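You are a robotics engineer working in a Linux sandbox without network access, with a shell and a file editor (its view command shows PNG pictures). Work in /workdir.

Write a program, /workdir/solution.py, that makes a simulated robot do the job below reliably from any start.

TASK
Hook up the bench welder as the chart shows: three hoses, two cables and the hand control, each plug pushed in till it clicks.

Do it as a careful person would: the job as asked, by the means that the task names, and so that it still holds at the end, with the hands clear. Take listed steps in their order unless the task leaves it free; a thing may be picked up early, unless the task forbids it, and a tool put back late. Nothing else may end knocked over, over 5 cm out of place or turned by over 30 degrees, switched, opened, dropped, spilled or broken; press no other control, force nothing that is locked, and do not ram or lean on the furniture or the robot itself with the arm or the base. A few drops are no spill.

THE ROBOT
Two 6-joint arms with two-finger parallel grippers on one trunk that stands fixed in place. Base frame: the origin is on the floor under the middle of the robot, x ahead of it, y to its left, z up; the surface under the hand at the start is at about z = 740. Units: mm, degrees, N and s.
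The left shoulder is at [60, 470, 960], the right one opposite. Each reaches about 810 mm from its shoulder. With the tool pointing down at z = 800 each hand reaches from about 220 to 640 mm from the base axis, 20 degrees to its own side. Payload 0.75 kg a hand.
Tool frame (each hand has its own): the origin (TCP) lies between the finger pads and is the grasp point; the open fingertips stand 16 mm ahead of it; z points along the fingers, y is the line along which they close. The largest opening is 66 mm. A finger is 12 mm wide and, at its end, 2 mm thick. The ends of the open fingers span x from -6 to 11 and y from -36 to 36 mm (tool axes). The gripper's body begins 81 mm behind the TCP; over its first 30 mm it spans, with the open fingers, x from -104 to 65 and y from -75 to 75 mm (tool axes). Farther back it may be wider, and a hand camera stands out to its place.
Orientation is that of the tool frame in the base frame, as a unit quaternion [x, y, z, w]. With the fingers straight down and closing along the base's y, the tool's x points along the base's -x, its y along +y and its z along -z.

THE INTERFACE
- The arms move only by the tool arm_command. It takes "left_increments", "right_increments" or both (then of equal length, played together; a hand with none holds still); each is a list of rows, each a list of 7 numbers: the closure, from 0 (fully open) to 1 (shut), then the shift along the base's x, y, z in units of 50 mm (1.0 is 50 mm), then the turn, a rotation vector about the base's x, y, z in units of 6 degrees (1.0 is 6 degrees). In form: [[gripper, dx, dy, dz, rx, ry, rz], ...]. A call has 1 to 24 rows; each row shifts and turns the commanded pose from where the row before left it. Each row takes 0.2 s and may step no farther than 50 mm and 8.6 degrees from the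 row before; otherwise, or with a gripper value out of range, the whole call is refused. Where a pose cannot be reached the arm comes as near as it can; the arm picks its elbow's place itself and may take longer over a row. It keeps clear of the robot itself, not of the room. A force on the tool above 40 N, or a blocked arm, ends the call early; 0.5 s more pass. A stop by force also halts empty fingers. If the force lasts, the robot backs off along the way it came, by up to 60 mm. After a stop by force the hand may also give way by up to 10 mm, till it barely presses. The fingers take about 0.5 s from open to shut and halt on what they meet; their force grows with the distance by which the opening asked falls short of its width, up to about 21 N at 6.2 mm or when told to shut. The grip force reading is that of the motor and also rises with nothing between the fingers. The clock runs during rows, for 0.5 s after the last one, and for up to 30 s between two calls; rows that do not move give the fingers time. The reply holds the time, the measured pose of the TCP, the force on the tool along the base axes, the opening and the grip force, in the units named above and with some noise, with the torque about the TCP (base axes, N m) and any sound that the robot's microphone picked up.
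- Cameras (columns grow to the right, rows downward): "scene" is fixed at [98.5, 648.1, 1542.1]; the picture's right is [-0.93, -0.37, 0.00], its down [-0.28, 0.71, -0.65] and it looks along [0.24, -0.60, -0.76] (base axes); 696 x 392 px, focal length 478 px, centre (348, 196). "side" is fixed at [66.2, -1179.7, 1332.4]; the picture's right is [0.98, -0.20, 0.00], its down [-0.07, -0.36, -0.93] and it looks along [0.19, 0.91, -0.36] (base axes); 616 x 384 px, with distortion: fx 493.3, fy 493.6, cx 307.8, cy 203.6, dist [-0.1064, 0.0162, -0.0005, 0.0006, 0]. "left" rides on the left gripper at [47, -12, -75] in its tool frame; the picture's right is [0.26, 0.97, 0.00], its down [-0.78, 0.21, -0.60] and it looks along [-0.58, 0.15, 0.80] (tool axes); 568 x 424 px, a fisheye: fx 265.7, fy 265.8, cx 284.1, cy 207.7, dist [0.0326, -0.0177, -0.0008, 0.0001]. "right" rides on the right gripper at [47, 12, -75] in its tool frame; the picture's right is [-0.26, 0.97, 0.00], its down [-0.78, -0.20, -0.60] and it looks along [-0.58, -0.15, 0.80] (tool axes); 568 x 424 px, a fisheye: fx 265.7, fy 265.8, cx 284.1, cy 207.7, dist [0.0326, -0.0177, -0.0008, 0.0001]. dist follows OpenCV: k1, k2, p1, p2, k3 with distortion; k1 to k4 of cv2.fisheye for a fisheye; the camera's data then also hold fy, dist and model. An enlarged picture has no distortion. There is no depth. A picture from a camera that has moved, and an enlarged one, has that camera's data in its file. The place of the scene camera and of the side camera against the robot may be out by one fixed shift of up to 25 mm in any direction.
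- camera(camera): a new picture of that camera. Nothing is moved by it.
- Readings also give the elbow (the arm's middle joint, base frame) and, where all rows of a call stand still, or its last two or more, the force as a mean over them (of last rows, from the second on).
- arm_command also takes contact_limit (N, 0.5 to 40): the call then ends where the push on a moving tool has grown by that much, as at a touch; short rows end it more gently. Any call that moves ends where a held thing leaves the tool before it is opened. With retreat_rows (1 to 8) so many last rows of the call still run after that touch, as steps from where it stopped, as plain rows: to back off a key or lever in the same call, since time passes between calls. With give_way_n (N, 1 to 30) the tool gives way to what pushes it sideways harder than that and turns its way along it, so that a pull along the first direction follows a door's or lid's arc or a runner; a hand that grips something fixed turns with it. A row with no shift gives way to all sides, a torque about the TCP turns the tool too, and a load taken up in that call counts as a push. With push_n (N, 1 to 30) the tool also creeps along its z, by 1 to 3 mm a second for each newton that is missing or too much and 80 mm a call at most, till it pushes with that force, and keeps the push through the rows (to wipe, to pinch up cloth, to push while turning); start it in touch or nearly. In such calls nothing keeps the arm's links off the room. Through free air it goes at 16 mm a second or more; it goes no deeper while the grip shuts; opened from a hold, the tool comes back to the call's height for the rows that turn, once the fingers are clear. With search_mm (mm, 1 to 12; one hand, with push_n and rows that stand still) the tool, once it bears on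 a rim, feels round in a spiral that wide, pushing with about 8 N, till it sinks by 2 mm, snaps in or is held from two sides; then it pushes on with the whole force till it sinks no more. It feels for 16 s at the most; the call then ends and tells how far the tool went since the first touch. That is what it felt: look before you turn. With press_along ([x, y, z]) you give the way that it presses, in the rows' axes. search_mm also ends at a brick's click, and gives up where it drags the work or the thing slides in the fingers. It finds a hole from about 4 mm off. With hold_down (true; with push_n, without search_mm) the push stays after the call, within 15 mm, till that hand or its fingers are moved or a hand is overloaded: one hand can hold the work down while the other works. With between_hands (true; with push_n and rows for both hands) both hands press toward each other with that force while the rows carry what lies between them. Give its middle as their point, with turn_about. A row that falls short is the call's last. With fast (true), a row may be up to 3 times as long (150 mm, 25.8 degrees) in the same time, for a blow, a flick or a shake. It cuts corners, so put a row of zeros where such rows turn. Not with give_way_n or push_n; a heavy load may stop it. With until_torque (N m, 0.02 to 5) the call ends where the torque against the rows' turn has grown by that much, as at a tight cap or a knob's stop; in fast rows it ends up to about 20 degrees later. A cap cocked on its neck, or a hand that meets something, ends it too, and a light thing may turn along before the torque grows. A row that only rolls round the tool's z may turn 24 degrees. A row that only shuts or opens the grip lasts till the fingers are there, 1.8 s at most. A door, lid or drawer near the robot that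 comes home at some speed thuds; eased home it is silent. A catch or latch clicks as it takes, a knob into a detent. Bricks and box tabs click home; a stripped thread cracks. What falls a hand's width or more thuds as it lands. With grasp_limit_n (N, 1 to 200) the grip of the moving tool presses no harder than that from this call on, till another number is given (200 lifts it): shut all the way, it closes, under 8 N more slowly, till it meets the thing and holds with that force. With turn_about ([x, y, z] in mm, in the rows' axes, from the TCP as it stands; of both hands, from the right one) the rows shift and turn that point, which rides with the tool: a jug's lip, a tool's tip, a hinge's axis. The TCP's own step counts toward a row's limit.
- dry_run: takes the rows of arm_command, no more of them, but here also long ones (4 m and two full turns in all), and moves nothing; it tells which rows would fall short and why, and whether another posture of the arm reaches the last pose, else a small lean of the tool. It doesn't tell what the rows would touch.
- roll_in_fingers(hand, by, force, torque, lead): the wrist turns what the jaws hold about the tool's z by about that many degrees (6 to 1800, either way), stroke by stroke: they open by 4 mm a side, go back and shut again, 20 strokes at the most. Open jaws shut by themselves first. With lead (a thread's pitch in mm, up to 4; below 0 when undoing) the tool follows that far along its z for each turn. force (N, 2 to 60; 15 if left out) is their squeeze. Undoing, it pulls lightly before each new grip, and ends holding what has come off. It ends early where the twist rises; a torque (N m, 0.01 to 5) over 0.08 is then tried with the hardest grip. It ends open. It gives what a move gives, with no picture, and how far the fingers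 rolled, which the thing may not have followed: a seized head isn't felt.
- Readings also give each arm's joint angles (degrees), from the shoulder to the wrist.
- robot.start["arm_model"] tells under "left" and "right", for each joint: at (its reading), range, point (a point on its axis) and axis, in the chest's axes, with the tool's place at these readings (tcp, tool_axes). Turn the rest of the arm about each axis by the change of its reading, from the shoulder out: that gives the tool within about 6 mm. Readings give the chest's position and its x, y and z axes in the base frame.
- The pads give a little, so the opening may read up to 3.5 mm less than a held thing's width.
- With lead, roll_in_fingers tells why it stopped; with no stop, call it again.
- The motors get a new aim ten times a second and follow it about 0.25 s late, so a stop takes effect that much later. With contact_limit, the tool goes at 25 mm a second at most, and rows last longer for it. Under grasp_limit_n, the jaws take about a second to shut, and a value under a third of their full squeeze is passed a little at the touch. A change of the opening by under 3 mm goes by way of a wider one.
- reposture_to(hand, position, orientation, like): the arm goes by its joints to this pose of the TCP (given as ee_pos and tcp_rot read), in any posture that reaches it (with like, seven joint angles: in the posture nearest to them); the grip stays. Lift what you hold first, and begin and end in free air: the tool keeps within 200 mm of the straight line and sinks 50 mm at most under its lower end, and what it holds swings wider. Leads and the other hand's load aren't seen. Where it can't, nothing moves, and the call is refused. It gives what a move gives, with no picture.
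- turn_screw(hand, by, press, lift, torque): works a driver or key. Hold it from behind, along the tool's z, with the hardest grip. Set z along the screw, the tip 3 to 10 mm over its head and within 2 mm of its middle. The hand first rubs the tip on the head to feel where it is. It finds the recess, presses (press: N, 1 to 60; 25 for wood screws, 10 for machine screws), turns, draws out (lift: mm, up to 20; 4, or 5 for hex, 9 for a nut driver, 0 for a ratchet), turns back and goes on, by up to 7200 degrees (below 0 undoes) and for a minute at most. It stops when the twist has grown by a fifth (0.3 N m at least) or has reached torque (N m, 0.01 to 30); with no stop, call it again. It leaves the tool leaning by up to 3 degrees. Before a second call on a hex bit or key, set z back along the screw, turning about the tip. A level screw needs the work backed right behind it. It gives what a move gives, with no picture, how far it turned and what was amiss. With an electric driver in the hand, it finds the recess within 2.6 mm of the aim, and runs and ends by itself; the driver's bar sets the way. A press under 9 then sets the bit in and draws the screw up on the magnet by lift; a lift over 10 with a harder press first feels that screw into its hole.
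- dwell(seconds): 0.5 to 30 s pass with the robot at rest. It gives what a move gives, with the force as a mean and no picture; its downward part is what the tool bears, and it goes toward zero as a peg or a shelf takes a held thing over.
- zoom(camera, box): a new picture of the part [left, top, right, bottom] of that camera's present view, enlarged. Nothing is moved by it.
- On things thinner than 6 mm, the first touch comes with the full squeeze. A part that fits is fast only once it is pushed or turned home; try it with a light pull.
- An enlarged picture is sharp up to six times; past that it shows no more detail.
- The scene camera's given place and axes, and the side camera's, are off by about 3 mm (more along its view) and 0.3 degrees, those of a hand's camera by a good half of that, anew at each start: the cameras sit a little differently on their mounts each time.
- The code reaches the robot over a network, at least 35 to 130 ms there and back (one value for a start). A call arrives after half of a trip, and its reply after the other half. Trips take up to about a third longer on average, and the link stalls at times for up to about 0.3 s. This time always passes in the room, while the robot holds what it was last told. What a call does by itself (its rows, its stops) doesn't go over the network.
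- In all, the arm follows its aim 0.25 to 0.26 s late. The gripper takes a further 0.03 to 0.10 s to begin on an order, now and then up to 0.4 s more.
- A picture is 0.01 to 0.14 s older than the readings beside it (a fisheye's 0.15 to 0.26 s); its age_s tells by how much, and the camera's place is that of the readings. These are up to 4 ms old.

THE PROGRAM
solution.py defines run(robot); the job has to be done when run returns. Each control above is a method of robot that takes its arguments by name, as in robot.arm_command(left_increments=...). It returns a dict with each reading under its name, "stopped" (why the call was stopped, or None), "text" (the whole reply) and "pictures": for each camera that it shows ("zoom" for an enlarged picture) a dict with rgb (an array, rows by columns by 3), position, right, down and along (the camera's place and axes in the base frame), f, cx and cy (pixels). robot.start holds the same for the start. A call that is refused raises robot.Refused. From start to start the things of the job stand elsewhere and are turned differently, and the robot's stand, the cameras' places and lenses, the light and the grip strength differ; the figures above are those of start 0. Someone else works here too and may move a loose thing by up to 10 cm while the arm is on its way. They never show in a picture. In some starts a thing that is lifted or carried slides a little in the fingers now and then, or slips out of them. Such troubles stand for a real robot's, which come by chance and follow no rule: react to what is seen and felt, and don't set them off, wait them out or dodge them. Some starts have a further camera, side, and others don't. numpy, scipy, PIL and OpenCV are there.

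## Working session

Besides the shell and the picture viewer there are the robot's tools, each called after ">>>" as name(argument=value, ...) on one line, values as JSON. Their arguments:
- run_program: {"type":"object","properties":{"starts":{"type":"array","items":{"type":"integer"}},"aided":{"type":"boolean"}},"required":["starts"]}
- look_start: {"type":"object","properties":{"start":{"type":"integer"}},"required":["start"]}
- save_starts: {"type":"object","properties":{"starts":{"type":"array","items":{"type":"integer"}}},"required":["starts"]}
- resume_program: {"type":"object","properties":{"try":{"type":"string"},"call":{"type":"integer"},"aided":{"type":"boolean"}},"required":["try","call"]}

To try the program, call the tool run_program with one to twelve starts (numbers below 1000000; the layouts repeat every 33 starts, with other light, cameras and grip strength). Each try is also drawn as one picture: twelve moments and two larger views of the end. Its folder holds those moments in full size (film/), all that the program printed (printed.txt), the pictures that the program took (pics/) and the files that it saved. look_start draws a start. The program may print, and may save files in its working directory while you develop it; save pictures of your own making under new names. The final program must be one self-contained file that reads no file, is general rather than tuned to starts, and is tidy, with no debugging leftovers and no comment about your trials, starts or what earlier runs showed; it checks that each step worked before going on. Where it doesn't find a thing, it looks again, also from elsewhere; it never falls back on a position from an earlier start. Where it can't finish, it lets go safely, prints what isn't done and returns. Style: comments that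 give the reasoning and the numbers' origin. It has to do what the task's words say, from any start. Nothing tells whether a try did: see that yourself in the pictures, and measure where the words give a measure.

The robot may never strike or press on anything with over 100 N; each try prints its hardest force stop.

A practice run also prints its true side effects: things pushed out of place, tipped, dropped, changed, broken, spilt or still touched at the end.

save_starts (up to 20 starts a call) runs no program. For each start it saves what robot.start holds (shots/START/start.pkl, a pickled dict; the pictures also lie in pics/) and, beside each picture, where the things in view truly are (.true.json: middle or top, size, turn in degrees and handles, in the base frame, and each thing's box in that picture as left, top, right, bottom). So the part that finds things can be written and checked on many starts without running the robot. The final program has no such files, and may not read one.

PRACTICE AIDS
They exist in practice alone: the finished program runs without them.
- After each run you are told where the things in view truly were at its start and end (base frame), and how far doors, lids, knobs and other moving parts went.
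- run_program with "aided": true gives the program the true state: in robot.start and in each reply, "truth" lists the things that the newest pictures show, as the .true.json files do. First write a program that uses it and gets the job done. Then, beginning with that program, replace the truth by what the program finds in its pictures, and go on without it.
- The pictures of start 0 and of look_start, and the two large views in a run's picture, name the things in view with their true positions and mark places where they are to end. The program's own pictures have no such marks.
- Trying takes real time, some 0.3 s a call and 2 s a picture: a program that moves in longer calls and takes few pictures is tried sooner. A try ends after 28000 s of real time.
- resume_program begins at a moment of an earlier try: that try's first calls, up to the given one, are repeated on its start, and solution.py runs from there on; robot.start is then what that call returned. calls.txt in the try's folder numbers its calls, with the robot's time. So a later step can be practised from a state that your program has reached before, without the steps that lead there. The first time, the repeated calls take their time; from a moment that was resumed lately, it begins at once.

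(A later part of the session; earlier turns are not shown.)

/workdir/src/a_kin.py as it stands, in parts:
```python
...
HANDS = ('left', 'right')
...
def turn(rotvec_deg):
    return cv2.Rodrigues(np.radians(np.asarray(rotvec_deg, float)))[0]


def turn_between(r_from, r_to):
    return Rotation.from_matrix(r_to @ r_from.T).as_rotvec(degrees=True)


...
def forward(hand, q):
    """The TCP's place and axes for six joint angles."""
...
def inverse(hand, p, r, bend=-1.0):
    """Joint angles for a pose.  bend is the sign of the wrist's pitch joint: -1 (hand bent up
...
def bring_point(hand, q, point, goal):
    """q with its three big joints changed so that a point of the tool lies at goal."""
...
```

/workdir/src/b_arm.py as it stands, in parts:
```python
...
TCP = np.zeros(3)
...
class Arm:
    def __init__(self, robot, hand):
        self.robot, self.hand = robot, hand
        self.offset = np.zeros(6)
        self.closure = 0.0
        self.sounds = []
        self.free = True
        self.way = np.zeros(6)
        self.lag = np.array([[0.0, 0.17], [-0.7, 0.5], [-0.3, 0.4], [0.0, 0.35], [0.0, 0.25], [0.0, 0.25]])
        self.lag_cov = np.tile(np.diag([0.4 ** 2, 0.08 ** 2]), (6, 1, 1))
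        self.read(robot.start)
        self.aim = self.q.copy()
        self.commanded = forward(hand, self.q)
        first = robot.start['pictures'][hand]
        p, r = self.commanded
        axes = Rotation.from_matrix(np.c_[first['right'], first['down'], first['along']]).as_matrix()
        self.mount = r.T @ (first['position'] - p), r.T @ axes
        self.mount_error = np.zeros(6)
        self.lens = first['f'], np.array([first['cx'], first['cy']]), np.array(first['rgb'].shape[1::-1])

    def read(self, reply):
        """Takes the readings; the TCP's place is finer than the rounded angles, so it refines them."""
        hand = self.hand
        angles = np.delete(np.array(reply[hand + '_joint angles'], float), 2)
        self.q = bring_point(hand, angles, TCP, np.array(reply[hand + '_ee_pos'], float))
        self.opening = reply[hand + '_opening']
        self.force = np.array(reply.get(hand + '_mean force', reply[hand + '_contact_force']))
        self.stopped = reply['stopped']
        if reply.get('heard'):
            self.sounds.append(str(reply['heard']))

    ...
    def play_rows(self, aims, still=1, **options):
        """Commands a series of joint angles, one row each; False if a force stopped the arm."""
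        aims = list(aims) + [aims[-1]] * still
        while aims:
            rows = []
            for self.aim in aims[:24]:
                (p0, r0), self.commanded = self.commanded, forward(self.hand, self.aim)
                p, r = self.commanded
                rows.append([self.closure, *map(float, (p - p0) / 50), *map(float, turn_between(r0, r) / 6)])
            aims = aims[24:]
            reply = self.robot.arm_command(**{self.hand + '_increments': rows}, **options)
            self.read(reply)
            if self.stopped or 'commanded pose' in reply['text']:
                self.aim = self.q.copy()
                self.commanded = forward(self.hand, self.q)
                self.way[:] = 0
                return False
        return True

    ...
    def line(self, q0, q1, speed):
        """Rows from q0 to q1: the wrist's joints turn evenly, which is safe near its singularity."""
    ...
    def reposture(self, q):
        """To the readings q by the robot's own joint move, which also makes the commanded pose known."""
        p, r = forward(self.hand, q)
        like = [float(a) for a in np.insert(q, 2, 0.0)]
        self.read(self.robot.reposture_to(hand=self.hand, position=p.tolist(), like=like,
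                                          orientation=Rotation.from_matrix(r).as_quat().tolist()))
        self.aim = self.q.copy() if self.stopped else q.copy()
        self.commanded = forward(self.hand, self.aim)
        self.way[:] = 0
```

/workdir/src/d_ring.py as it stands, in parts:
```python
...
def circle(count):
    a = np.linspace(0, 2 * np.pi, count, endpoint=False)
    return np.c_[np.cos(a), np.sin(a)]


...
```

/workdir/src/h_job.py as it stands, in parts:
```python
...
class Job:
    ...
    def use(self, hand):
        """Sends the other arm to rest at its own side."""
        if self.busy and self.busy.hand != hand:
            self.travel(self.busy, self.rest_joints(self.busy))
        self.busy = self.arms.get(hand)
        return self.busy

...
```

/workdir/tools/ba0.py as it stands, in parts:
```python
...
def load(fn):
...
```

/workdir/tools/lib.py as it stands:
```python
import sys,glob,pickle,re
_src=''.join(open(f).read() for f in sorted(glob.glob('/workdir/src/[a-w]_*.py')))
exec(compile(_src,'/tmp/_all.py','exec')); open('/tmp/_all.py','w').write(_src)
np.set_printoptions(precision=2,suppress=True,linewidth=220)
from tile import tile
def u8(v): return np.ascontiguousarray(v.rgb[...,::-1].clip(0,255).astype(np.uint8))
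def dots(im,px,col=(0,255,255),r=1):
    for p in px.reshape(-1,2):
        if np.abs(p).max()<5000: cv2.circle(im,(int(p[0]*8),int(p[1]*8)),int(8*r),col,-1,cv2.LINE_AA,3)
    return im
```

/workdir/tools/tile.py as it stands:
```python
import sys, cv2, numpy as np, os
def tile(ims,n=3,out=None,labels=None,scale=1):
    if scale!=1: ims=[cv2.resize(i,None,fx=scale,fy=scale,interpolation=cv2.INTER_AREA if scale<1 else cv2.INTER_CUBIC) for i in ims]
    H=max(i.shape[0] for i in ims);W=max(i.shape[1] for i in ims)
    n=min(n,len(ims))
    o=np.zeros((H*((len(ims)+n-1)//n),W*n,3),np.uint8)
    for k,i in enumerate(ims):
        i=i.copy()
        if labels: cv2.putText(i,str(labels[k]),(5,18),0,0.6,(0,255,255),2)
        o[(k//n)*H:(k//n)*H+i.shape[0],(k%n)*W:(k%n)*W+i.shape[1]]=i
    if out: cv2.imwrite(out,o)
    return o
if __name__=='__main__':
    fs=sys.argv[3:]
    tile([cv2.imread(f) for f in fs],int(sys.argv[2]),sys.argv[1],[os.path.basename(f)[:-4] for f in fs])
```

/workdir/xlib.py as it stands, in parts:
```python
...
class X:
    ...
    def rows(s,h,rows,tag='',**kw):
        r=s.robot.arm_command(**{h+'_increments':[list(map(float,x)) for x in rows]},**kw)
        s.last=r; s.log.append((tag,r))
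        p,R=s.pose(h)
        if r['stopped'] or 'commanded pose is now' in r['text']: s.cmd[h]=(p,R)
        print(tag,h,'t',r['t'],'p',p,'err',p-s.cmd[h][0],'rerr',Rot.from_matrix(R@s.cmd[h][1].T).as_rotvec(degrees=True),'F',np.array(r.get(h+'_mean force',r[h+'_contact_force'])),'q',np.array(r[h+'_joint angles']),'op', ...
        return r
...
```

View /workdir/v/a.png

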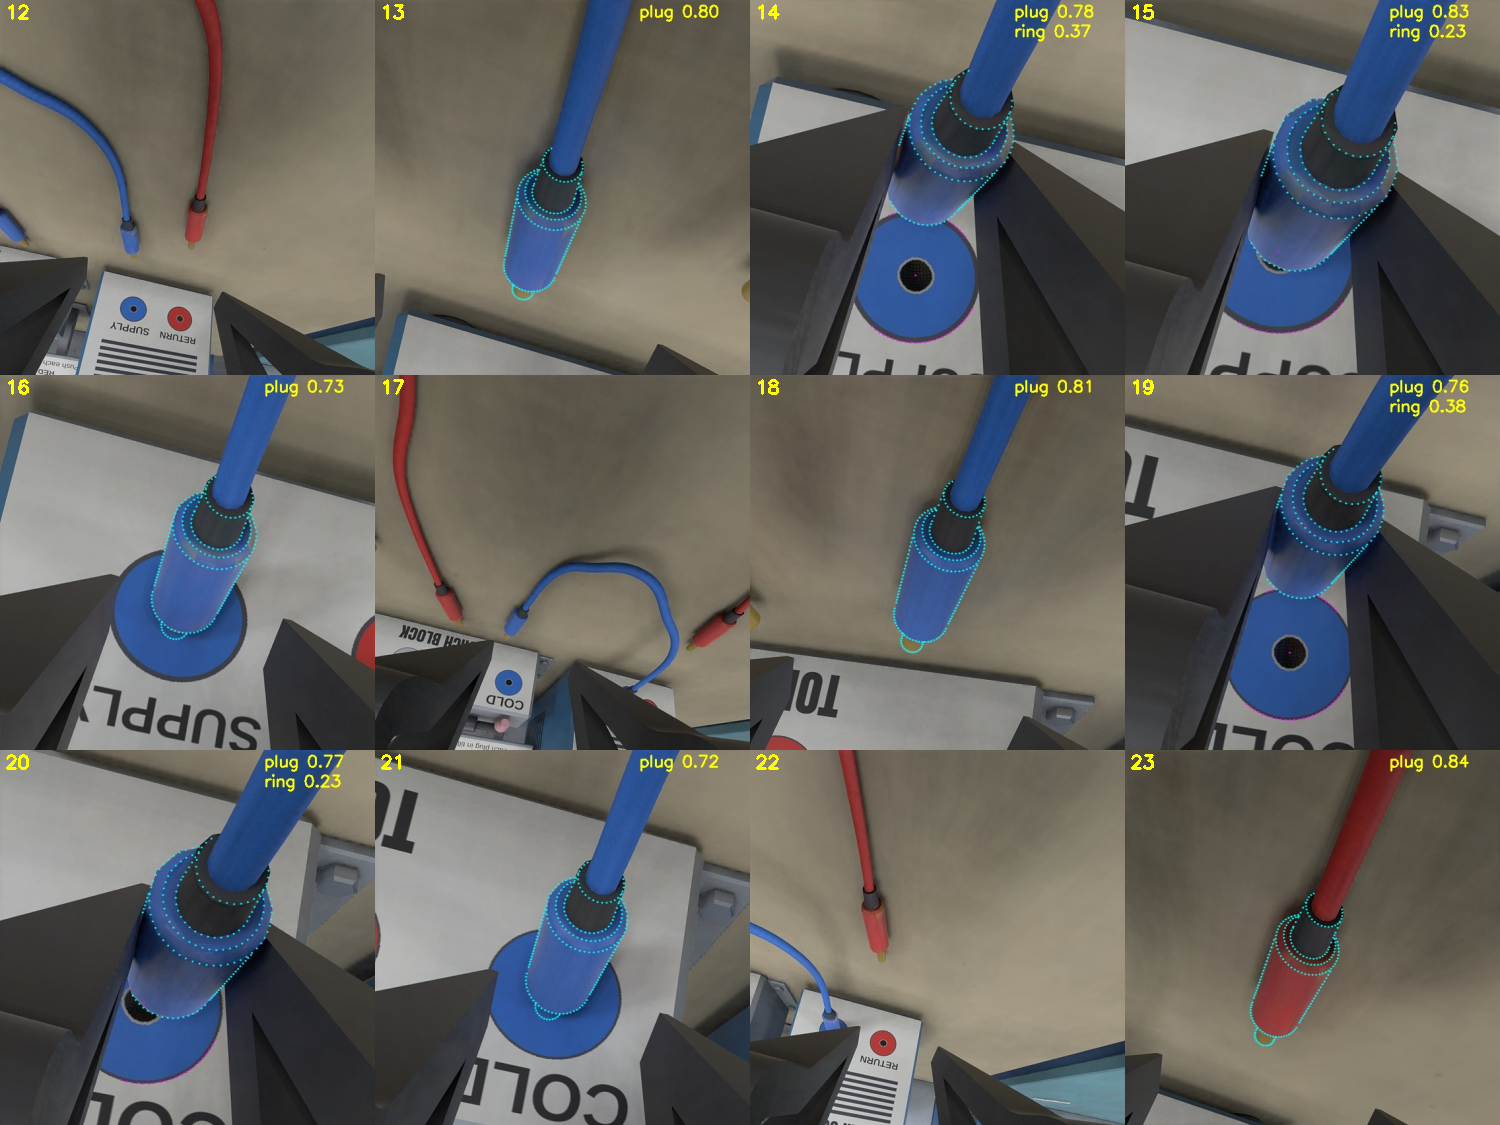

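```bash
cd /workdir; grep -E "low|aligned|enter|seated|=====|shut|touch" runs/020_start0/trace.txt | tail -n +22 | cut -c1-150; cat > tools/stiff.py <<'E'
from lib import *
P,C=pickle.load(open(sys.argv[1],'rb'))
def jac(h,q):
    p,r=forward(h,q); J=[]
    for d in np.eye(6)*.01:
        p2,r2=forward(h,q+d); J.append(np.r_[(p2-p)/1000,np.radians(turn_between(r,r2))]/np.radians(.01))
    return np.array(J).T
cmd={};rows={'left':[],'right':[]}
for n,(name,k,r) in enumerate(C):
    if name=='reposture_to': cmd[k['hand']]=[np.array(k['position']),Rotation.from_quat(k['orientation']).as_matrix()]
    if name=='arm_command':
        for h in HANDS:
            if h+'_increments' in k and h in cmd:
                for row in k[h+'_increments']: cmd[h]=[cmd[h][0]+50*np.array(row[1:4]),turn(6*np.array(row[4:]))@cmd[h][1]]
                q=bring_point(h,np.delete(r[h+'_joint angles'],2),TCP,np.array(r[h+'_ee_pos'])); aim=inverse(h,*cmd[h])
                w=np.r_[r.get(h+'_mean force',r[h+'_contact_force']),r[h+'_moment']]
                rows[h].append(np.r_[aim-q,-jac(h,q).T@w,q])
import matplotlib; matplotlib.use('Agg'); import matplotlib.pyplot as plt
fig,ax=plt.subplots(2,6,figsize=(20,7))
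for i,h in enumerate(HANDS):
    R=np.array(rows[h])
    for j in range(6):
        ax[i,j].scatter(R[:,j],R[:,6+j],s=6,c=R[:,13]); ax[i,j].grid()
        print(h,j,np.polyfit(R[:,6+j],R[:,j],1), np.std(R[:,j]-np.polyval(np.polyfit(R[:,6+j],R[:,j],1),R[:,6+j])))
plt.tight_layout(); plt.savefig('/workdir/v/a.png',dpi=80)
E
cd tools; python3 stiff.py ../runs/020_start0/log.pkl
```

```text
c125 p26 ===== red HOT [471.23 152.32 795.  ]
c134 p28 touch [-0.62 -0.62 -0.48] [-4.4  6.8  7.4]
c136 p28 shut [1.03 0.81 0.02] [ 1.58 -3.39 -1.55] 14.70 [ 20.06  -0.   -12.24]
c139 p29 low 0 [ 20.22   0.81 -11.6 ] [ 1.    0.01 -0.  ] 0.80 [-1.14 -0.3   0.56] 0.35 [ 54.2   32.5  110.88 105.5  -34.3  -66.  ]
c142 p30 aligned [ 19.98   0.67 -11.52] [ 1.  0. -0.] 0.78 [-1.18 -0.57  0.69] 0.25 [-11.67   0.63  -2.3 ]
c145 p30 enter [ 2.8  -0.16 -0.59] [-7.57  7.43  5.2 ]
c156 p31 seated [-5.8   0.12 -0.62] 0.68 ()
c157 p31 ===== green GAS [470.1   32.32 795.  ]
c166 p33 touch [-0.35 -1.91 -0.08] [-6.8 11.1  8.7]
c168 p33 shut [-1.65 -1.69 -0.11] [  4.14 -10.67  -1.16] 13.40 [ 22.14   0.   -12.45]
c171 p34 low 0 [ 21.18   0.76 -11.47] [1.   0.01 0.02] 0.77 [-0.5  -0.62  0.69] 0.23 [ 62.5   45.98  81.13 126.6  -46.   -85.3 ]
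c174 p35 aligned [ 20.99   0.79 -11.42] [1.   0.01 0.01] 0.78 [-0.51 -0.41  1.03] 0.21 [-11.96   0.2    0.12]
c177 p35 enter [ 1.93 -0.58 -1.71] [-8.51 11.22  4.7 ]
c181 p36 aligned [ 20.87   0.76 -11.36] [1.   0.01 0.01] 0.75 [-0.53 -0.59  0.92] 0.21 [-12.75   0.74   0.68]
c184 p36 enter [ 1.92 -0.32 -1.06] [-7.29  9.03  3.6 ]
c188 p37 aligned [ 20.89   0.79 -11.42] [1.   0.01 0.01] 0.78 [-0.57 -0.61  1.03] 0.21 [-11.52   0.78  -0.54]
c191 p37 enter [ 2.07 -0.18 -1.56] [-7.27  7.73  4.2 ]
c195 p38 aligned [ 20.86   0.81 -11.38] [1.   0.01 0.02] 0.75 [-0.61 -0.61  0.75] 0.21 [-10.57   0.93  -0.35]
c198 p38 enter [ 2.28 -0.43 -0.8 ] [-7.07  7.83  5.8 ]
c203 p39 seated [ 5.25 -3.26  0.99] 0.17 ()
c204 p39 ===== green GAS [462.18 -81.26 795.  ]
c213 p41 touch [ 0.59  3.38 -0.39] [-1.1  2.6  7.2]
c215 p41 shut [-0.73  1.06 -0.6 ] [ 4.16  8.36 -0.41] 13.60 [ 21.43  -0.   -11.88]
c218 p42 low 0 [ 20.7    0.59 -11.74] [ 1.    0.01 -0.  ] 0.73 [ 0.08  0.38 -0.06] 0.47 [ 63.28  44.1   87.16 123.7  -50.6  -67.3 ]
c221 p43 aligned [ 20.67   0.57 -11.4 ] [1.   0.01 0.01] 0.78 [ 0.04  0.49 -0.  ] 0.28 [-11.54  -0.7   -0.91]
c224 p43 enter [ 2.09  0.42 -0.52] [-4.08 -6.23  3.5 ]
c228 p44 aligned [ 20.66   0.55 -11.4 ] [1.   0.01 0.01] 0.76 [-0.02  0.46  0.02] 0.32 [-11.52  -1.34  -1.07]
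c231 p44 enter [ 1.43  0.53 -1.45] [ -6.49 -11.31   4.8 ]
c235 p45 aligned [ 20.58   0.56 -11.32] [1.   0.01 0.01] 0.78 [-0.08  0.4  -0.06] 0.22 [-11.54  -0.08   0.25]
c238 p45 enter [2.63 0.53 0.34] [-5.04 -5.86  4.6 ]
c249 p46 seated [-5.73  0.16 -2.31] 0.25 ()
c250 p46 ===== black POWER [470.67  92.32 795.  ]
c260 p48 touch [ 0.98  0.08 -0.48] [-4.6  9.9  9.3]
c262 p48 shut [0.22 0.83 0.22] [ 1.36 -4.26 -1.75] 21.30 [23.18 -0.   -9.28]
c265 p49 low 0 [22.37  0.61 -8.47] [1.   0.01 0.  ] 0.71 [-0.65 -0.3   0.74] 0.75 [ 59.18  39.    96.87 117.9  -39.8  -76.4 ]
c268 p50 aligned [22.25  0.58 -8.28] [1.   0.01 0.01] 0.68 [-0.58 -0.35  0.9 ] 0.38 [-12.24   1.26  -1.33]
c271 p50 enter [ 2.56 -0.16 -0.32] [-5.36  6.25  2.9 ]
c282 p51 seated [-6.22  0.29 -1.41] 0.67 ()
c283 p51 ===== black MINUS [ 454.13 -138.7   795.  ]
c293 p53 touch [ 0.43 -0.01 -0.45] [-4.9 -8.4  6.6]
c295 p53 shut [-0.19 -0.91  2.24] [ 4.03  6.71 -2.35] 20.70 [ 23.47   0.   -11.59]
c298 p54 low 0 [ 23.29   0.34 -10.99] [ 1. -0. -0.] 0.73 [ 0.27  0.19 -0.05] 0.63 [ 61.6   35.73 103.78 114.4  -45.6  -56.4 ]
c301 p55 aligned [ 23.3    0.29 -10.96] [ 1.   -0.01 -0.  ] 0.72 [0.12 0.16 0.14] 0.42 [-11.87   1.65   0.38]
c304 p55 enter [ 4.25 -0.33 -0.18] [-3.82 -6.59  2.7 ]
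c315 p56 seated [-6.7   0.04 -1.22] 0.62 ()
c316 p56 ===== grey REMOTE [ 446.08 -196.14  795.  ]
c325 p58 touch [1.01 1.5  0.47] [-1.  -2.7  4.7]
c327 p58 shut [-0.96 -1.39  2.17] [ 3.13  5.01 -4.02] 16.70 [ 21.6    0.   -13.28]
c330 p59 low 0 [ 21.55   0.34 -12.55] [ 1.   -0.    0.01] 0.67 [0.22 0.02 0.23] 0.33 [ 56.85  29.69 115.87 106.   -40.6  -50.4 ]
c333 p60 aligned [ 21.77   0.26 -12.48] [ 1.   -0.    0.01] 0.65 [0.16 0.17 0.27] 0.28 [-11.39   0.28   1.33]
c336 p60 enter [2.89 0.01 0.44] [-6.75 -8.01  5.  ]
c347 p61 seated [-5.32  0.08 -0.59] 0.47 ()
c348 p61 ===== yellow PLUS [ 438.03 -253.58  795.  ]
c350 p62 seek yellow (([ 377.72 -275.52  750.82] 15.00 1.55) ([ 412.72 -410.52  750.82] 15.00 1.46))
c357 p63 touch [ 1.69 -0.07 -0.47] [-1.8 -3.6  6.8]
c359 p63 shut [-0.59  0.04  2.13] [ 2.94  3.24 -3.5 ] 21.00 [ 24.    -0.   -11.45]
c362 p64 low 0 [ 23.04   0.49 -10.41] [1. 0. 0.] 0.69 [ 0.2  -0.15  0.2 ] 0.61 [ 54.22  23.99 128.95  94.4  -38.2  -38.3 ]
c365 p65 aligned [ 22.92   0.52 -10.27] [1. 0. 0.] 0.73 [0.04 0.22 0.42] 0.38 [-9.96 -0.01 -1.18]
c368 p65 enter [ 1.94  0.31 -1.04] [-6.13 -6.72  4.4 ]
c372 p66 aligned [ 22.99   0.51 -10.29] [1. 0. 0.] 0.73 [-0.06  0.    0.66] 0.34 [-10.    -1.52   0.25]
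c375 p66 enter [ 3.23 -0.17  0.05] [-4.62 -4.48  3.2 ]
c386 p67 seated [-4.83  0.5  -0.88] 0.67 ()
c386 p67 RESULT yellow PLUS False
c387 p67 ===== yellow WORK [ 466.82 -392.3   795.  ]
c389 p68 seek yellow (([ 393.26 -385.59  750.82] -15.00 1.43))
c396 p69 touch [1.46 0.94 0.82] [-1.8 -1.1  4.7]
c398 p69 shut [0.53 0.82 4.8 ] [ 2.78  1.31 -1.39] 20.50 [ 23.15  -0.   -14.03]
c401 p70 low 0 [ 23.3    0.25 -14.06] [ 1. -0.  0.] 0.69 [-0.82  0.21  1.02] 0.68 [ 22.91  15.76 146.48  33.4  -27.4  -10.  ]
c404 p71 aligned [ 23.23   0.37 -13.86] [1. 0. 0.] 0.71 [-0.9   0.11  1.22] 0.40 [-10.96   0.38  -0.4 ]
c407 p71 enter [ 3.64  0.13 -0.17] [-6.49 -1.65  1.6 ]
c418 p72 seated [-5.4   0.54 -0.94] 0.69 ()
c418 p72 RESULT yellow WORK FalseTraceback (most recent call last):
  File "/workdir/tools/stiff.py", line 18, in <module>
    import matplotlib; matplotlib.use('Agg'); import matplotlib.pyplot as plt
    ^^^^^^^^^^^^^^^^^
ModuleNotFoundError: No module named 'matplotlib'
```

View /workdir/v/a.png

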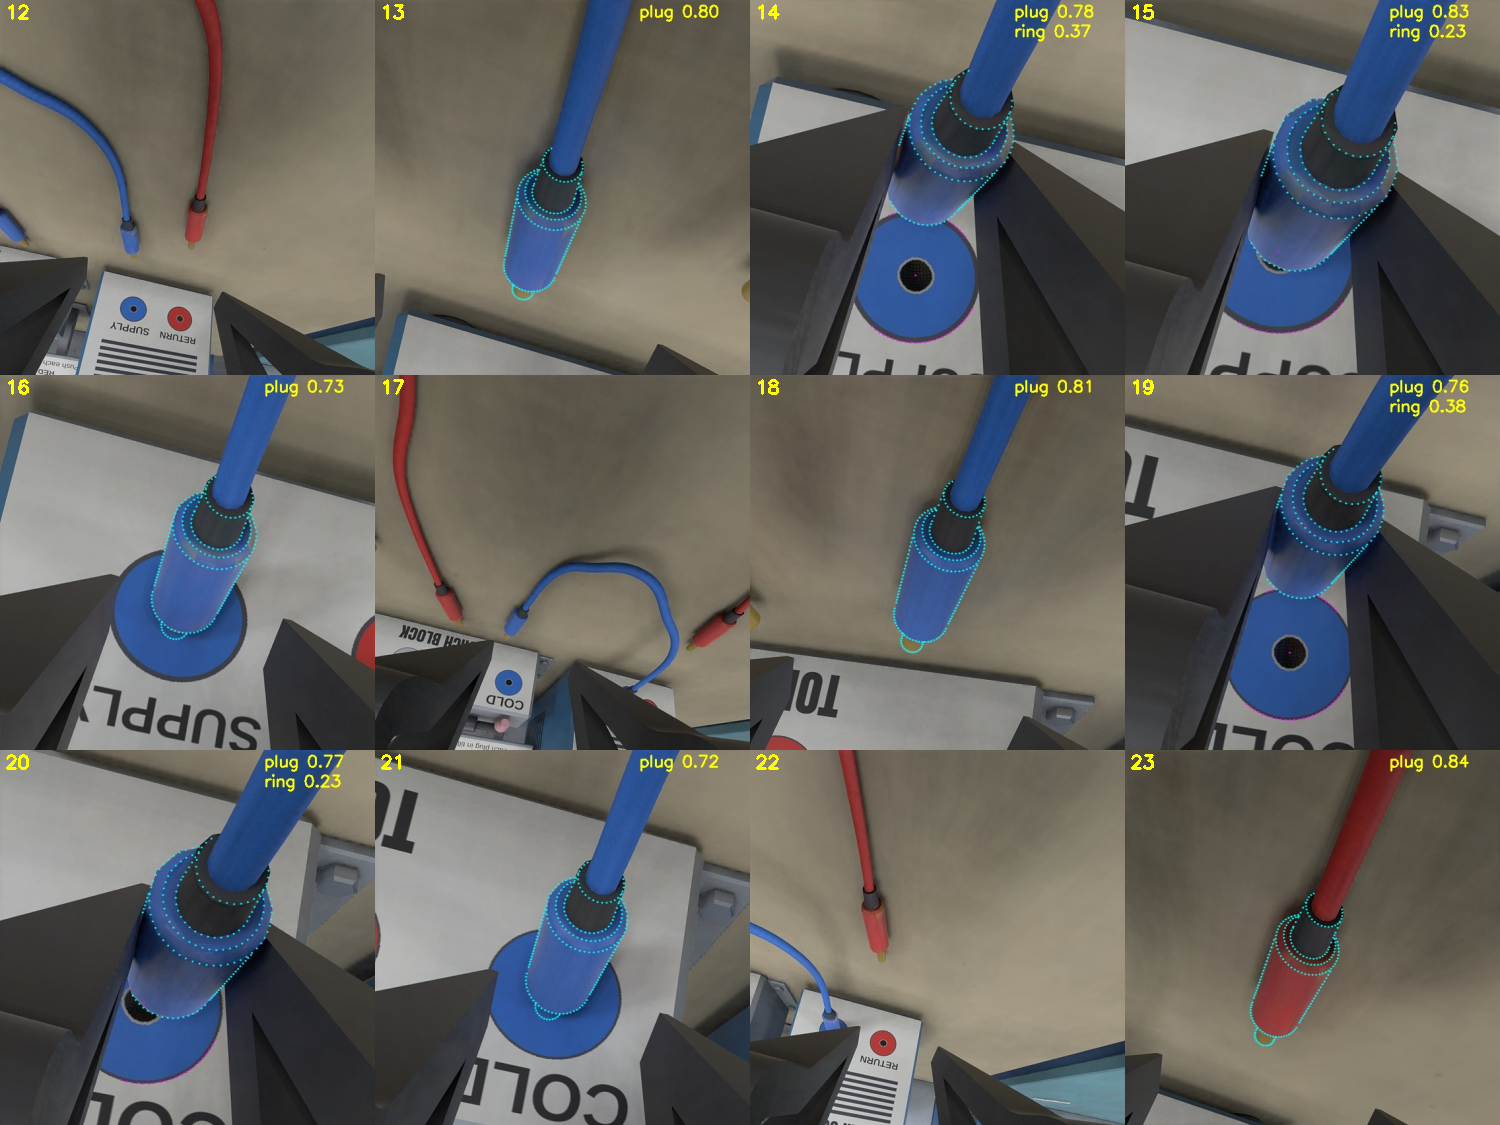

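```bash
cd /workdir/tools; cat >> lib.py <<'E'
def scat(x,y,label='',size=300):
    im=np.full((size,size,3),255,np.uint8); lo=np.array([min(x.min(),0),min(y.min(),0)]); hi=np.array([max(x.max(),0),max(y.max(),0)])
    f=lambda a,b:(int(10+(a-lo[0])/(hi[0]-lo[0])*(size-20)),int(size-10-(b-lo[1])/(hi[1]-lo[1])*(size-20)))
    cv2.line(im,f(0,lo[1]),f(0,hi[1]),(200,200,200)); cv2.line(im,f(lo[0],0),f(hi[0],0),(200,200,200))
    for a,b in zip(x,y): cv2.circle(im,f(a,b),1,(200,0,0),-1)
    cv2.putText(im,f'{label} x {lo[0]:.1f}..{hi[0]:.1f} y {lo[1]:.1f}..{hi[1]:.1f}',(3,12),0,.42,(0,0,0)); return im
E
python3 - <<'E'
s=open('stiff.py').read(); s=s[:s.index('import matplotlib')]+'''ims=[]
for i,h in enumerate(HANDS):
    R=np.array(rows[h])
    for j in range(6):
        ims.append(scat(R[:,6+j],R[:,j],f'{h}{j}',260)); c=np.polyfit(R[:,6+j],R[:,j],1)
        print(h,j,c.round(3), np.std(R[:,j]-np.polyval(c,R[:,6+j])).round(2))
tile(ims,6,'/workdir/v/a.png')
'''
open('stiff.py','w').write(s)
E
python3 stiff.py ../runs/020_start0/log.pkl
```

```text
left 0 [ 0.07 -0.19] 0.4
left 1 [ 0.46 -0.42] 0.45
left 2 [ 0.2  -0.52] 0.26
left 3 [ 0.4  -0.02] 0.58
left 4 [ 0.13 -0.11] 0.27
left 5 [ 0.55 -0.19] 0.56
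right 0 [ 0.1  -0.17] 0.56
right 1 [ 0.38 -0.25] 0.55
right 2 [ 0.21 -0.33] 0.23
right 3 [ 0.35 -0.35] 0.53
right 4 [ 0.15 -0.09] 0.39
right 5 [1.99 0.36] 0.66
```

View /workdir/v/a.png

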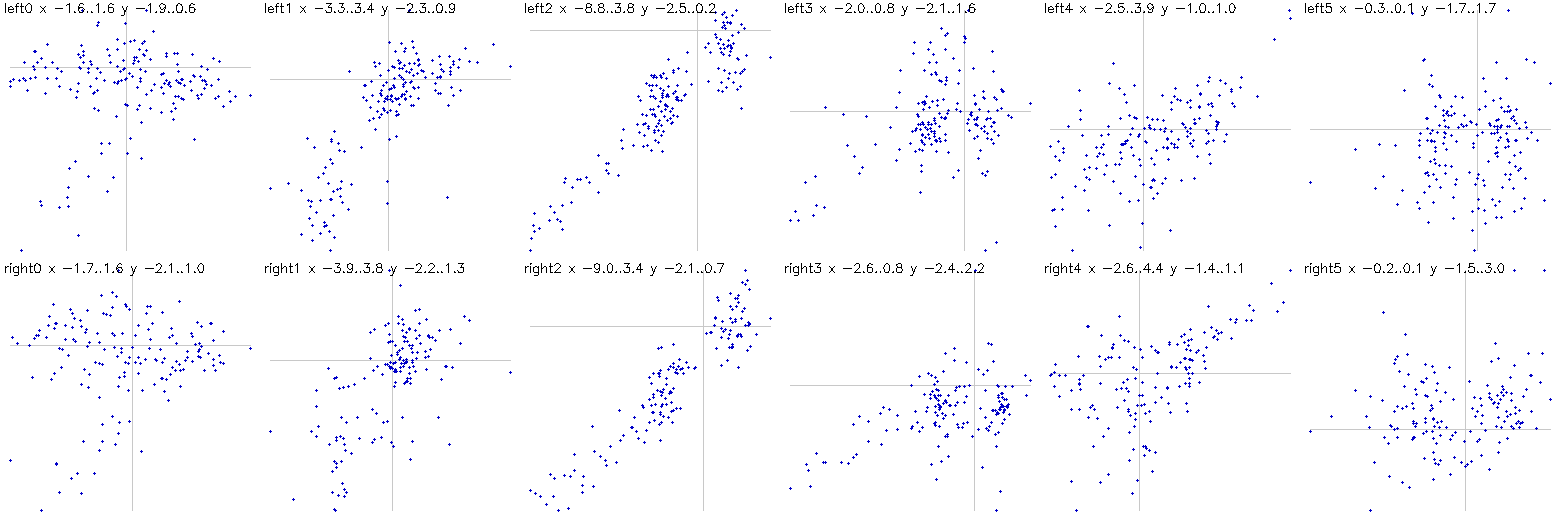

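```bash
cd /workdir && cat build.sh && wc -l src/* && cat src/a_kin.py src/b_arm.py
```

```text
#!/bin/bash
cd /workdir
if [ "$1" = final ]; then cat src/[a-w]_*.py | grep -v '#DEV' > solution.py; else cat src/[a-x]_*.py > solution.py; fi
python3 -m py_compile solution.py && wc -l solution.py
  121 src/a_kin.py
  157 src/b_arm.py
   78 src/c_view.py
  136 src/d_ring.py
  141 src/e_bench.py
  110 src/f_plug.py
   68 src/g_find.py
  283 src/h_job.py
   69 src/x_dev.py
 1163 total
import copy

import cv2
import numpy as np
from scipy.spatial.transform import Rotation

# ---------------------------------------------------------------------------
# Kinematics.  Lengths (mm) and ranges (degrees) are those of the arm_model.
# ---------------------------------------------------------------------------
HANDS = ('left', 'right')
SENSE = {'left': -1.0, 'right': 1.0}      # the arms' roll joints turn in mirrored senses
SHOULDER = {'left': np.array([60.0, 470.0, 960.0]), 'right': np.array([60.0, -470.0, 960.0])}
UPPER_ARM = np.array([59.5, 0.0, 300.0])
FOREARM = 300.0
WRIST_TO_TCP = 199.7
JOINT_LOW = np.array([-175.0, -104.0, 2.0, -175.0, -105.0, -175.0])
JOINT_HIGH = np.array([175.0, 70.0, 178.0, 175.0, 126.0, 175.0])
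UP = np.array([0.0, 0.0, 1.0])


def rot_x(deg):
    c, s = np.cos(np.radians(deg)), np.sin(np.radians(deg))
    return np.array([[1, 0, 0], [0, c, -s], [0, s, c]])


def rot_y(deg):
    c, s = np.cos(np.radians(deg)), np.sin(np.radians(deg))
    return np.array([[c, 0, s], [0, 1, 0], [-s, 0, c]])


def rot_z(deg):
    c, s = np.cos(np.radians(deg)), np.sin(np.radians(deg))
    return np.array([[c, -s, 0], [s, c, 0], [0, 0, 1]])


def turn(rotvec_deg):
    return cv2.Rodrigues(np.radians(np.asarray(rotvec_deg, float)))[0]


def turn_between(r_from, r_to):
    return Rotation.from_matrix(r_to @ r_from.T).as_rotvec(degrees=True)


def unit(v):
    return v / np.linalg.norm(v, axis=-1, keepdims=True)


def heading(yaw):
    return rot_z(yaw)[:, 0]


def yaw_of(v):
    return np.degrees(np.arctan2(v[1], v[0]))


def wrap(deg):
    return (deg + 180.0) % 360.0 - 180.0


def tool_axes(yaw, pitch, roll=0.0):
    """Fingers down, then leaned forward by pitch, rolled about the heading, turned by yaw.

    The hand camera then rides on the near side and looks ahead past the fingers."""
    return rot_z(yaw) @ rot_x(roll) @ rot_y(-pitch) @ np.diag([-1.0, 1.0, -1.0])


def forward(hand, q):
    """The TCP's place and axes for six joint angles."""
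    s = SENSE[hand]
    r = rot_z(s * q[0]) @ rot_y(q[1])
    p = SHOULDER[hand] + r @ UPPER_ARM
    r = r @ rot_y(q[2])
    p = p + FOREARM * r[:, 2]
    r = r @ rot_z(s * q[3]) @ rot_y(q[4]) @ rot_z(s * q[5])
    return p + WRIST_TO_TCP * r[:, 2], r


def place_wrist(hand, wrist):
    """The three big joints that bring the wrist's centre to a point (nan out of reach)."""
    w = wrist - SHOULDER[hand]
    out, span = np.hypot(w[0], w[1]), np.linalg.norm(w)
    upper = np.linalg.norm(UPPER_ARM)
    crank = np.degrees(np.arctan2(UPPER_ARM[0], UPPER_ARM[2]))
    if not abs(upper - FOREARM) < span < upper + FOREARM:
        return np.full(3, np.nan)
    elbow = np.degrees(np.arccos((span ** 2 - upper ** 2 - FOREARM ** 2) / (2 * upper * FOREARM)))
    lift = np.degrees(np.arccos((span ** 2 + upper ** 2 - FOREARM ** 2) / (2 * upper * span)))
    return np.array([SENSE[hand] * yaw_of(w), np.degrees(np.arctan2(out, w[2])) - lift - crank, elbow + crank])


def inverse(hand, p, r, bend=-1.0):
    """Joint angles for a pose.  bend is the sign of the wrist's pitch joint: -1 (hand bent up
    from the forearm) covers all the work at the bench within the joints' ranges."""
    s = SENSE[hand]
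    big = place_wrist(hand, p - WRIST_TO_TCP * r[:, 2])
    m = (rot_z(s * big[0]) @ rot_y(big[1] + big[2])).T @ r
    wrist = np.degrees([s * np.arctan2(bend * m[1, 2], bend * m[0, 2]), bend * np.arccos(np.clip(m[2, 2], -1, 1)),
                        s * np.arctan2(bend * m[2, 1], -bend * m[2, 0])])
    return np.r_[big, wrist]


def bring_point(hand, q, point, goal):
    """q with its three big joints changed so that a point of the tool lies at goal."""
    q = np.array(q, float)
    for _ in range(8):
        p, r = forward(hand, q)
        miss = goal - p - r @ point
        if np.linalg.norm(miss) < 0.01:
            break
        columns = []
        for step in 0.01 * np.eye(6)[:3]:
            p2, r2 = forward(hand, q + step)
            columns.append((p2 - p + (r2 - r) @ point) / 0.01)
        q[:3] += np.clip(np.linalg.lstsq(np.array(columns).T, miss, rcond=None)[0], -15, 15)
    return q


def joint_margin(q):
    """Degrees to the nearest end of a joint's range (-inf out of reach)."""
    return np.min(np.minimum(q - JOINT_LOW, JOINT_HIGH - q)) if np.isfinite(q).all() else -np.inf


# ---------------------------------------------------------------------------
# One arm.  Its joints are soft and stick, so each trails its command by
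#     lag = sag + (way it last turned) * play.
# Both terms are learnt from every move (a Kalman filter for each joint) and are
# added to the next command.  The readings are the motors': the true angles are
# the readings plus an offset that the cameras find (see Bench).
# ---------------------------------------------------------------------------
TCP = np.zeros(3)
FULL_OPENING = 66.0
AIM_SCATTER = np.array([0.14, 0.13, 0.12, 0.5, 0.2, 0.5])


class Arm:
    def __init__(self, robot, hand):
        self.robot, self.hand = robot, hand
        self.offset = np.zeros(6)
        self.closure = 0.0
        self.sounds = []
        self.free = True
        self.way = np.zeros(6)
        self.lag = np.array([[0.0, 0.17], [-0.7, 0.5], [-0.3, 0.4], [0.0, 0.35], [0.0, 0.25], [0.0, 0.25]])
        self.lag_cov = np.tile(np.diag([0.4 ** 2, 0.08 ** 2]), (6, 1, 1))
        self.read(robot.start)
        self.aim = self.q.copy()
        self.commanded = forward(hand, self.q)
        first = robot.start['pictures'][hand]
        p, r = self.commanded
        axes = Rotation.from_matrix(np.c_[first['right'], first['down'], first['along']]).as_matrix()
        self.mount = r.T @ (first['position'] - p), r.T @ axes
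        self.mount_error = np.zeros(6)
        self.lens = first['f'], np.array([first['cx'], first['cy']]), np.array(first['rgb'].shape[1::-1])

    def read(self, reply):
        """Takes the readings; the TCP's place is finer than the rounded angles, so it refines them."""
        hand = self.hand
        angles = np.delete(np.array(reply[hand + '_joint angles'], float), 2)
        self.q = bring_point(hand, angles, TCP, np.array(reply[hand + '_ee_pos'], float))
        self.opening = reply[hand + '_opening']
        self.force = np.array(reply.get(hand + '_mean force', reply[hand + '_contact_force']))
        self.stopped = reply['stopped']
        if reply.get('heard'):
            self.sounds.append(str(reply['heard']))

    def pose(self):
        """The TCP's true place and axes, as well as they are known."""
        return forward(self.hand, self.q + self.offset)

    def where(self, point=TCP):
        p, r = self.pose()
        return p + r @ point

    def camera(self, q):
        """The true place and axes of the hand's camera at the readings q."""
        p, r = forward(self.hand, q + self.offset)
        return p + r @ (self.mount[0] + self.mount_error[:3]), r @ turn(self.mount_error[3:]) @ self.mount[1]

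    def fingers(self):
        """The corners of the two wedge-shaped fingers, first the one on the camera's side."""
        p, r = self.pose()
        wedge = np.array([(x, y + self.opening / 2 + 0.5, z) for xs, ys, z in
                          (((-6, 10.5), (0, 3), 16), ((-12, 18), (2, 28), -45)) for x in xs for y in ys])
        return [p + wedge * [1, side * SENSE[self.hand], 1] @ r.T for side in (1, -1)]

    def picture(self, points, masked=2):
        """An enlarged picture that takes in the given points, as far as they lie within 42 degrees of its axis."""
        place, axes = self.camera(self.q)
        f, centre, size = self.lens
        c = (points - place) @ axes
        pixels = f * np.arctan2(np.hypot(c[:, 0], c[:, 1]), c[:, 2])[:, None] * unit(c[:, :2])
        pixels = np.clip(centre + np.clip(pixels, -195, 195), 0, size)
        low = np.minimum(pixels.min(0), size - 100)
        box = [int(v) for v in (*low, *np.maximum(pixels.max(0), low + 100))]
        view = View(self.robot.zoom(camera=self.hand, box=box)['pictures']['zoom'], place, axes)
        for finger in self.fingers()[:masked]:
            view.cover(finger)
        dev_picture(self, view)  #DEV
        return view

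    def play_rows(self, aims, still=1, **options):
        """Commands a series of joint angles, one row each; False if a force stopped the arm."""
        aims = list(aims) + [aims[-1]] * still
        while aims:
            rows = []
            for self.aim in aims[:24]:
                (p0, r0), self.commanded = self.commanded, forward(self.hand, self.aim)
                p, r = self.commanded
                rows.append([self.closure, *map(float, (p - p0) / 50), *map(float, turn_between(r0, r) / 6)])
            aims = aims[24:]
            reply = self.robot.arm_command(**{self.hand + '_increments': rows}, **options)
            self.read(reply)
            if self.stopped or 'commanded pose' in reply['text']:
                self.aim = self.q.copy()
                self.commanded = forward(self.hand, self.q)
                self.way[:] = 0
                return False
        return True

    def follow(self, path, speed=40.0, still=1):
        """Goes through a list of joint readings, the TCP on straight lines between them."""
        start, aims, last, last_aim = self.q.copy(), [], self.q, self.aim
        for goal in path:
            change = goal - last
            # A joint with next to nothing to do is parked inside its play, where it sticks.
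            self.way = np.where(np.abs(change) > 0.4 * AIM_SCATTER, np.sign(change), 0.0)
            aim = goal + self.lag[:, 0] + self.way * self.lag[:, 1]
            aims += self.line(last_aim, aim, speed)
            last, last_aim = goal, aim
        done = self.play_rows(aims, still)
        if done and self.free:
            self.learn(np.abs(self.q - start).max())
        return done

    def line(self, q0, q1, speed):
        """Rows from q0 to q1: the wrist's joints turn evenly, which is safe near its singularity."""
        (p0, r0), (p1, r1) = forward(self.hand, q0), forward(self.hand, q1)
        count = int(max(np.linalg.norm(p1 - p0) / speed, np.linalg.norm(turn_between(r0, r1)) / 6,
                        np.abs(q1 - q0).max() / 10)) + 1
        while True:
            aims = [bring_point(self.hand, q0 + t * (q1 - q0), TCP, p0 + t * (p1 - p0))
                    for t in np.arange(1, count) / count] + [q1]
            axes = [r0] + [forward(self.hand, q)[1] for q in aims]
            if max(np.linalg.norm(turn_between(a, b)) for a, b in zip(axes, axes[1:])) < 8 or count > 99:
                return aims
            count += 1 + count // 4

    def learn(self, travel):
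        self.lag_cov[:, 0, 0] += (0.01 * travel) ** 2 + 0.01 ** 2      # the sag changes with the posture
        self.lag_cov[:, 1, 1] += (0.002 * travel) ** 2
        for i in np.flatnonzero(self.way * (np.abs(self.aim - self.q) < 3)):
            h = np.array([1.0, self.way[i]])
            gain = self.lag_cov[i] @ h / (h @ self.lag_cov[i] @ h + AIM_SCATTER[i] ** 2)
            self.lag[i] += gain * (self.aim[i] - self.q[i] - h @ self.lag[i])
            self.lag_cov[i] -= np.outer(gain, h @ self.lag_cov[i])
        self.lag[:, 1] = np.clip(self.lag[:, 1], 0.1, 1.2)

    def joints_for(self, goal, axes, point=TCP):
        """The readings at which a point of the tool truly lies at goal."""
        return inverse(self.hand, goal - axes @ point, axes) - self.offset

    def nudge(self, goal, axes, point=TCP, speed=10.0):
        return self.follow([self.joints_for(goal, axes, point)], speed)

    def grip(self, opening, rows=3):
        self.closure = float(np.clip(1 - opening / FULL_OPENING, 0, 1))
        return self.play_rows([self.aim], rows - 1)

    def reposture(self, q):
        """To the readings q by the robot's own joint move, which also makes the commanded pose known."""
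        p, r = forward(self.hand, q)
        like = [float(a) for a in np.insert(q, 2, 0.0)]
        self.read(self.robot.reposture_to(hand=self.hand, position=p.tolist(), like=like,
                                          orientation=Rotation.from_matrix(r).as_quat().tolist()))
        self.aim = self.q.copy() if self.stopped else q.copy()
        self.commanded = forward(self.hand, self.aim)
        self.way[:] = 0
```

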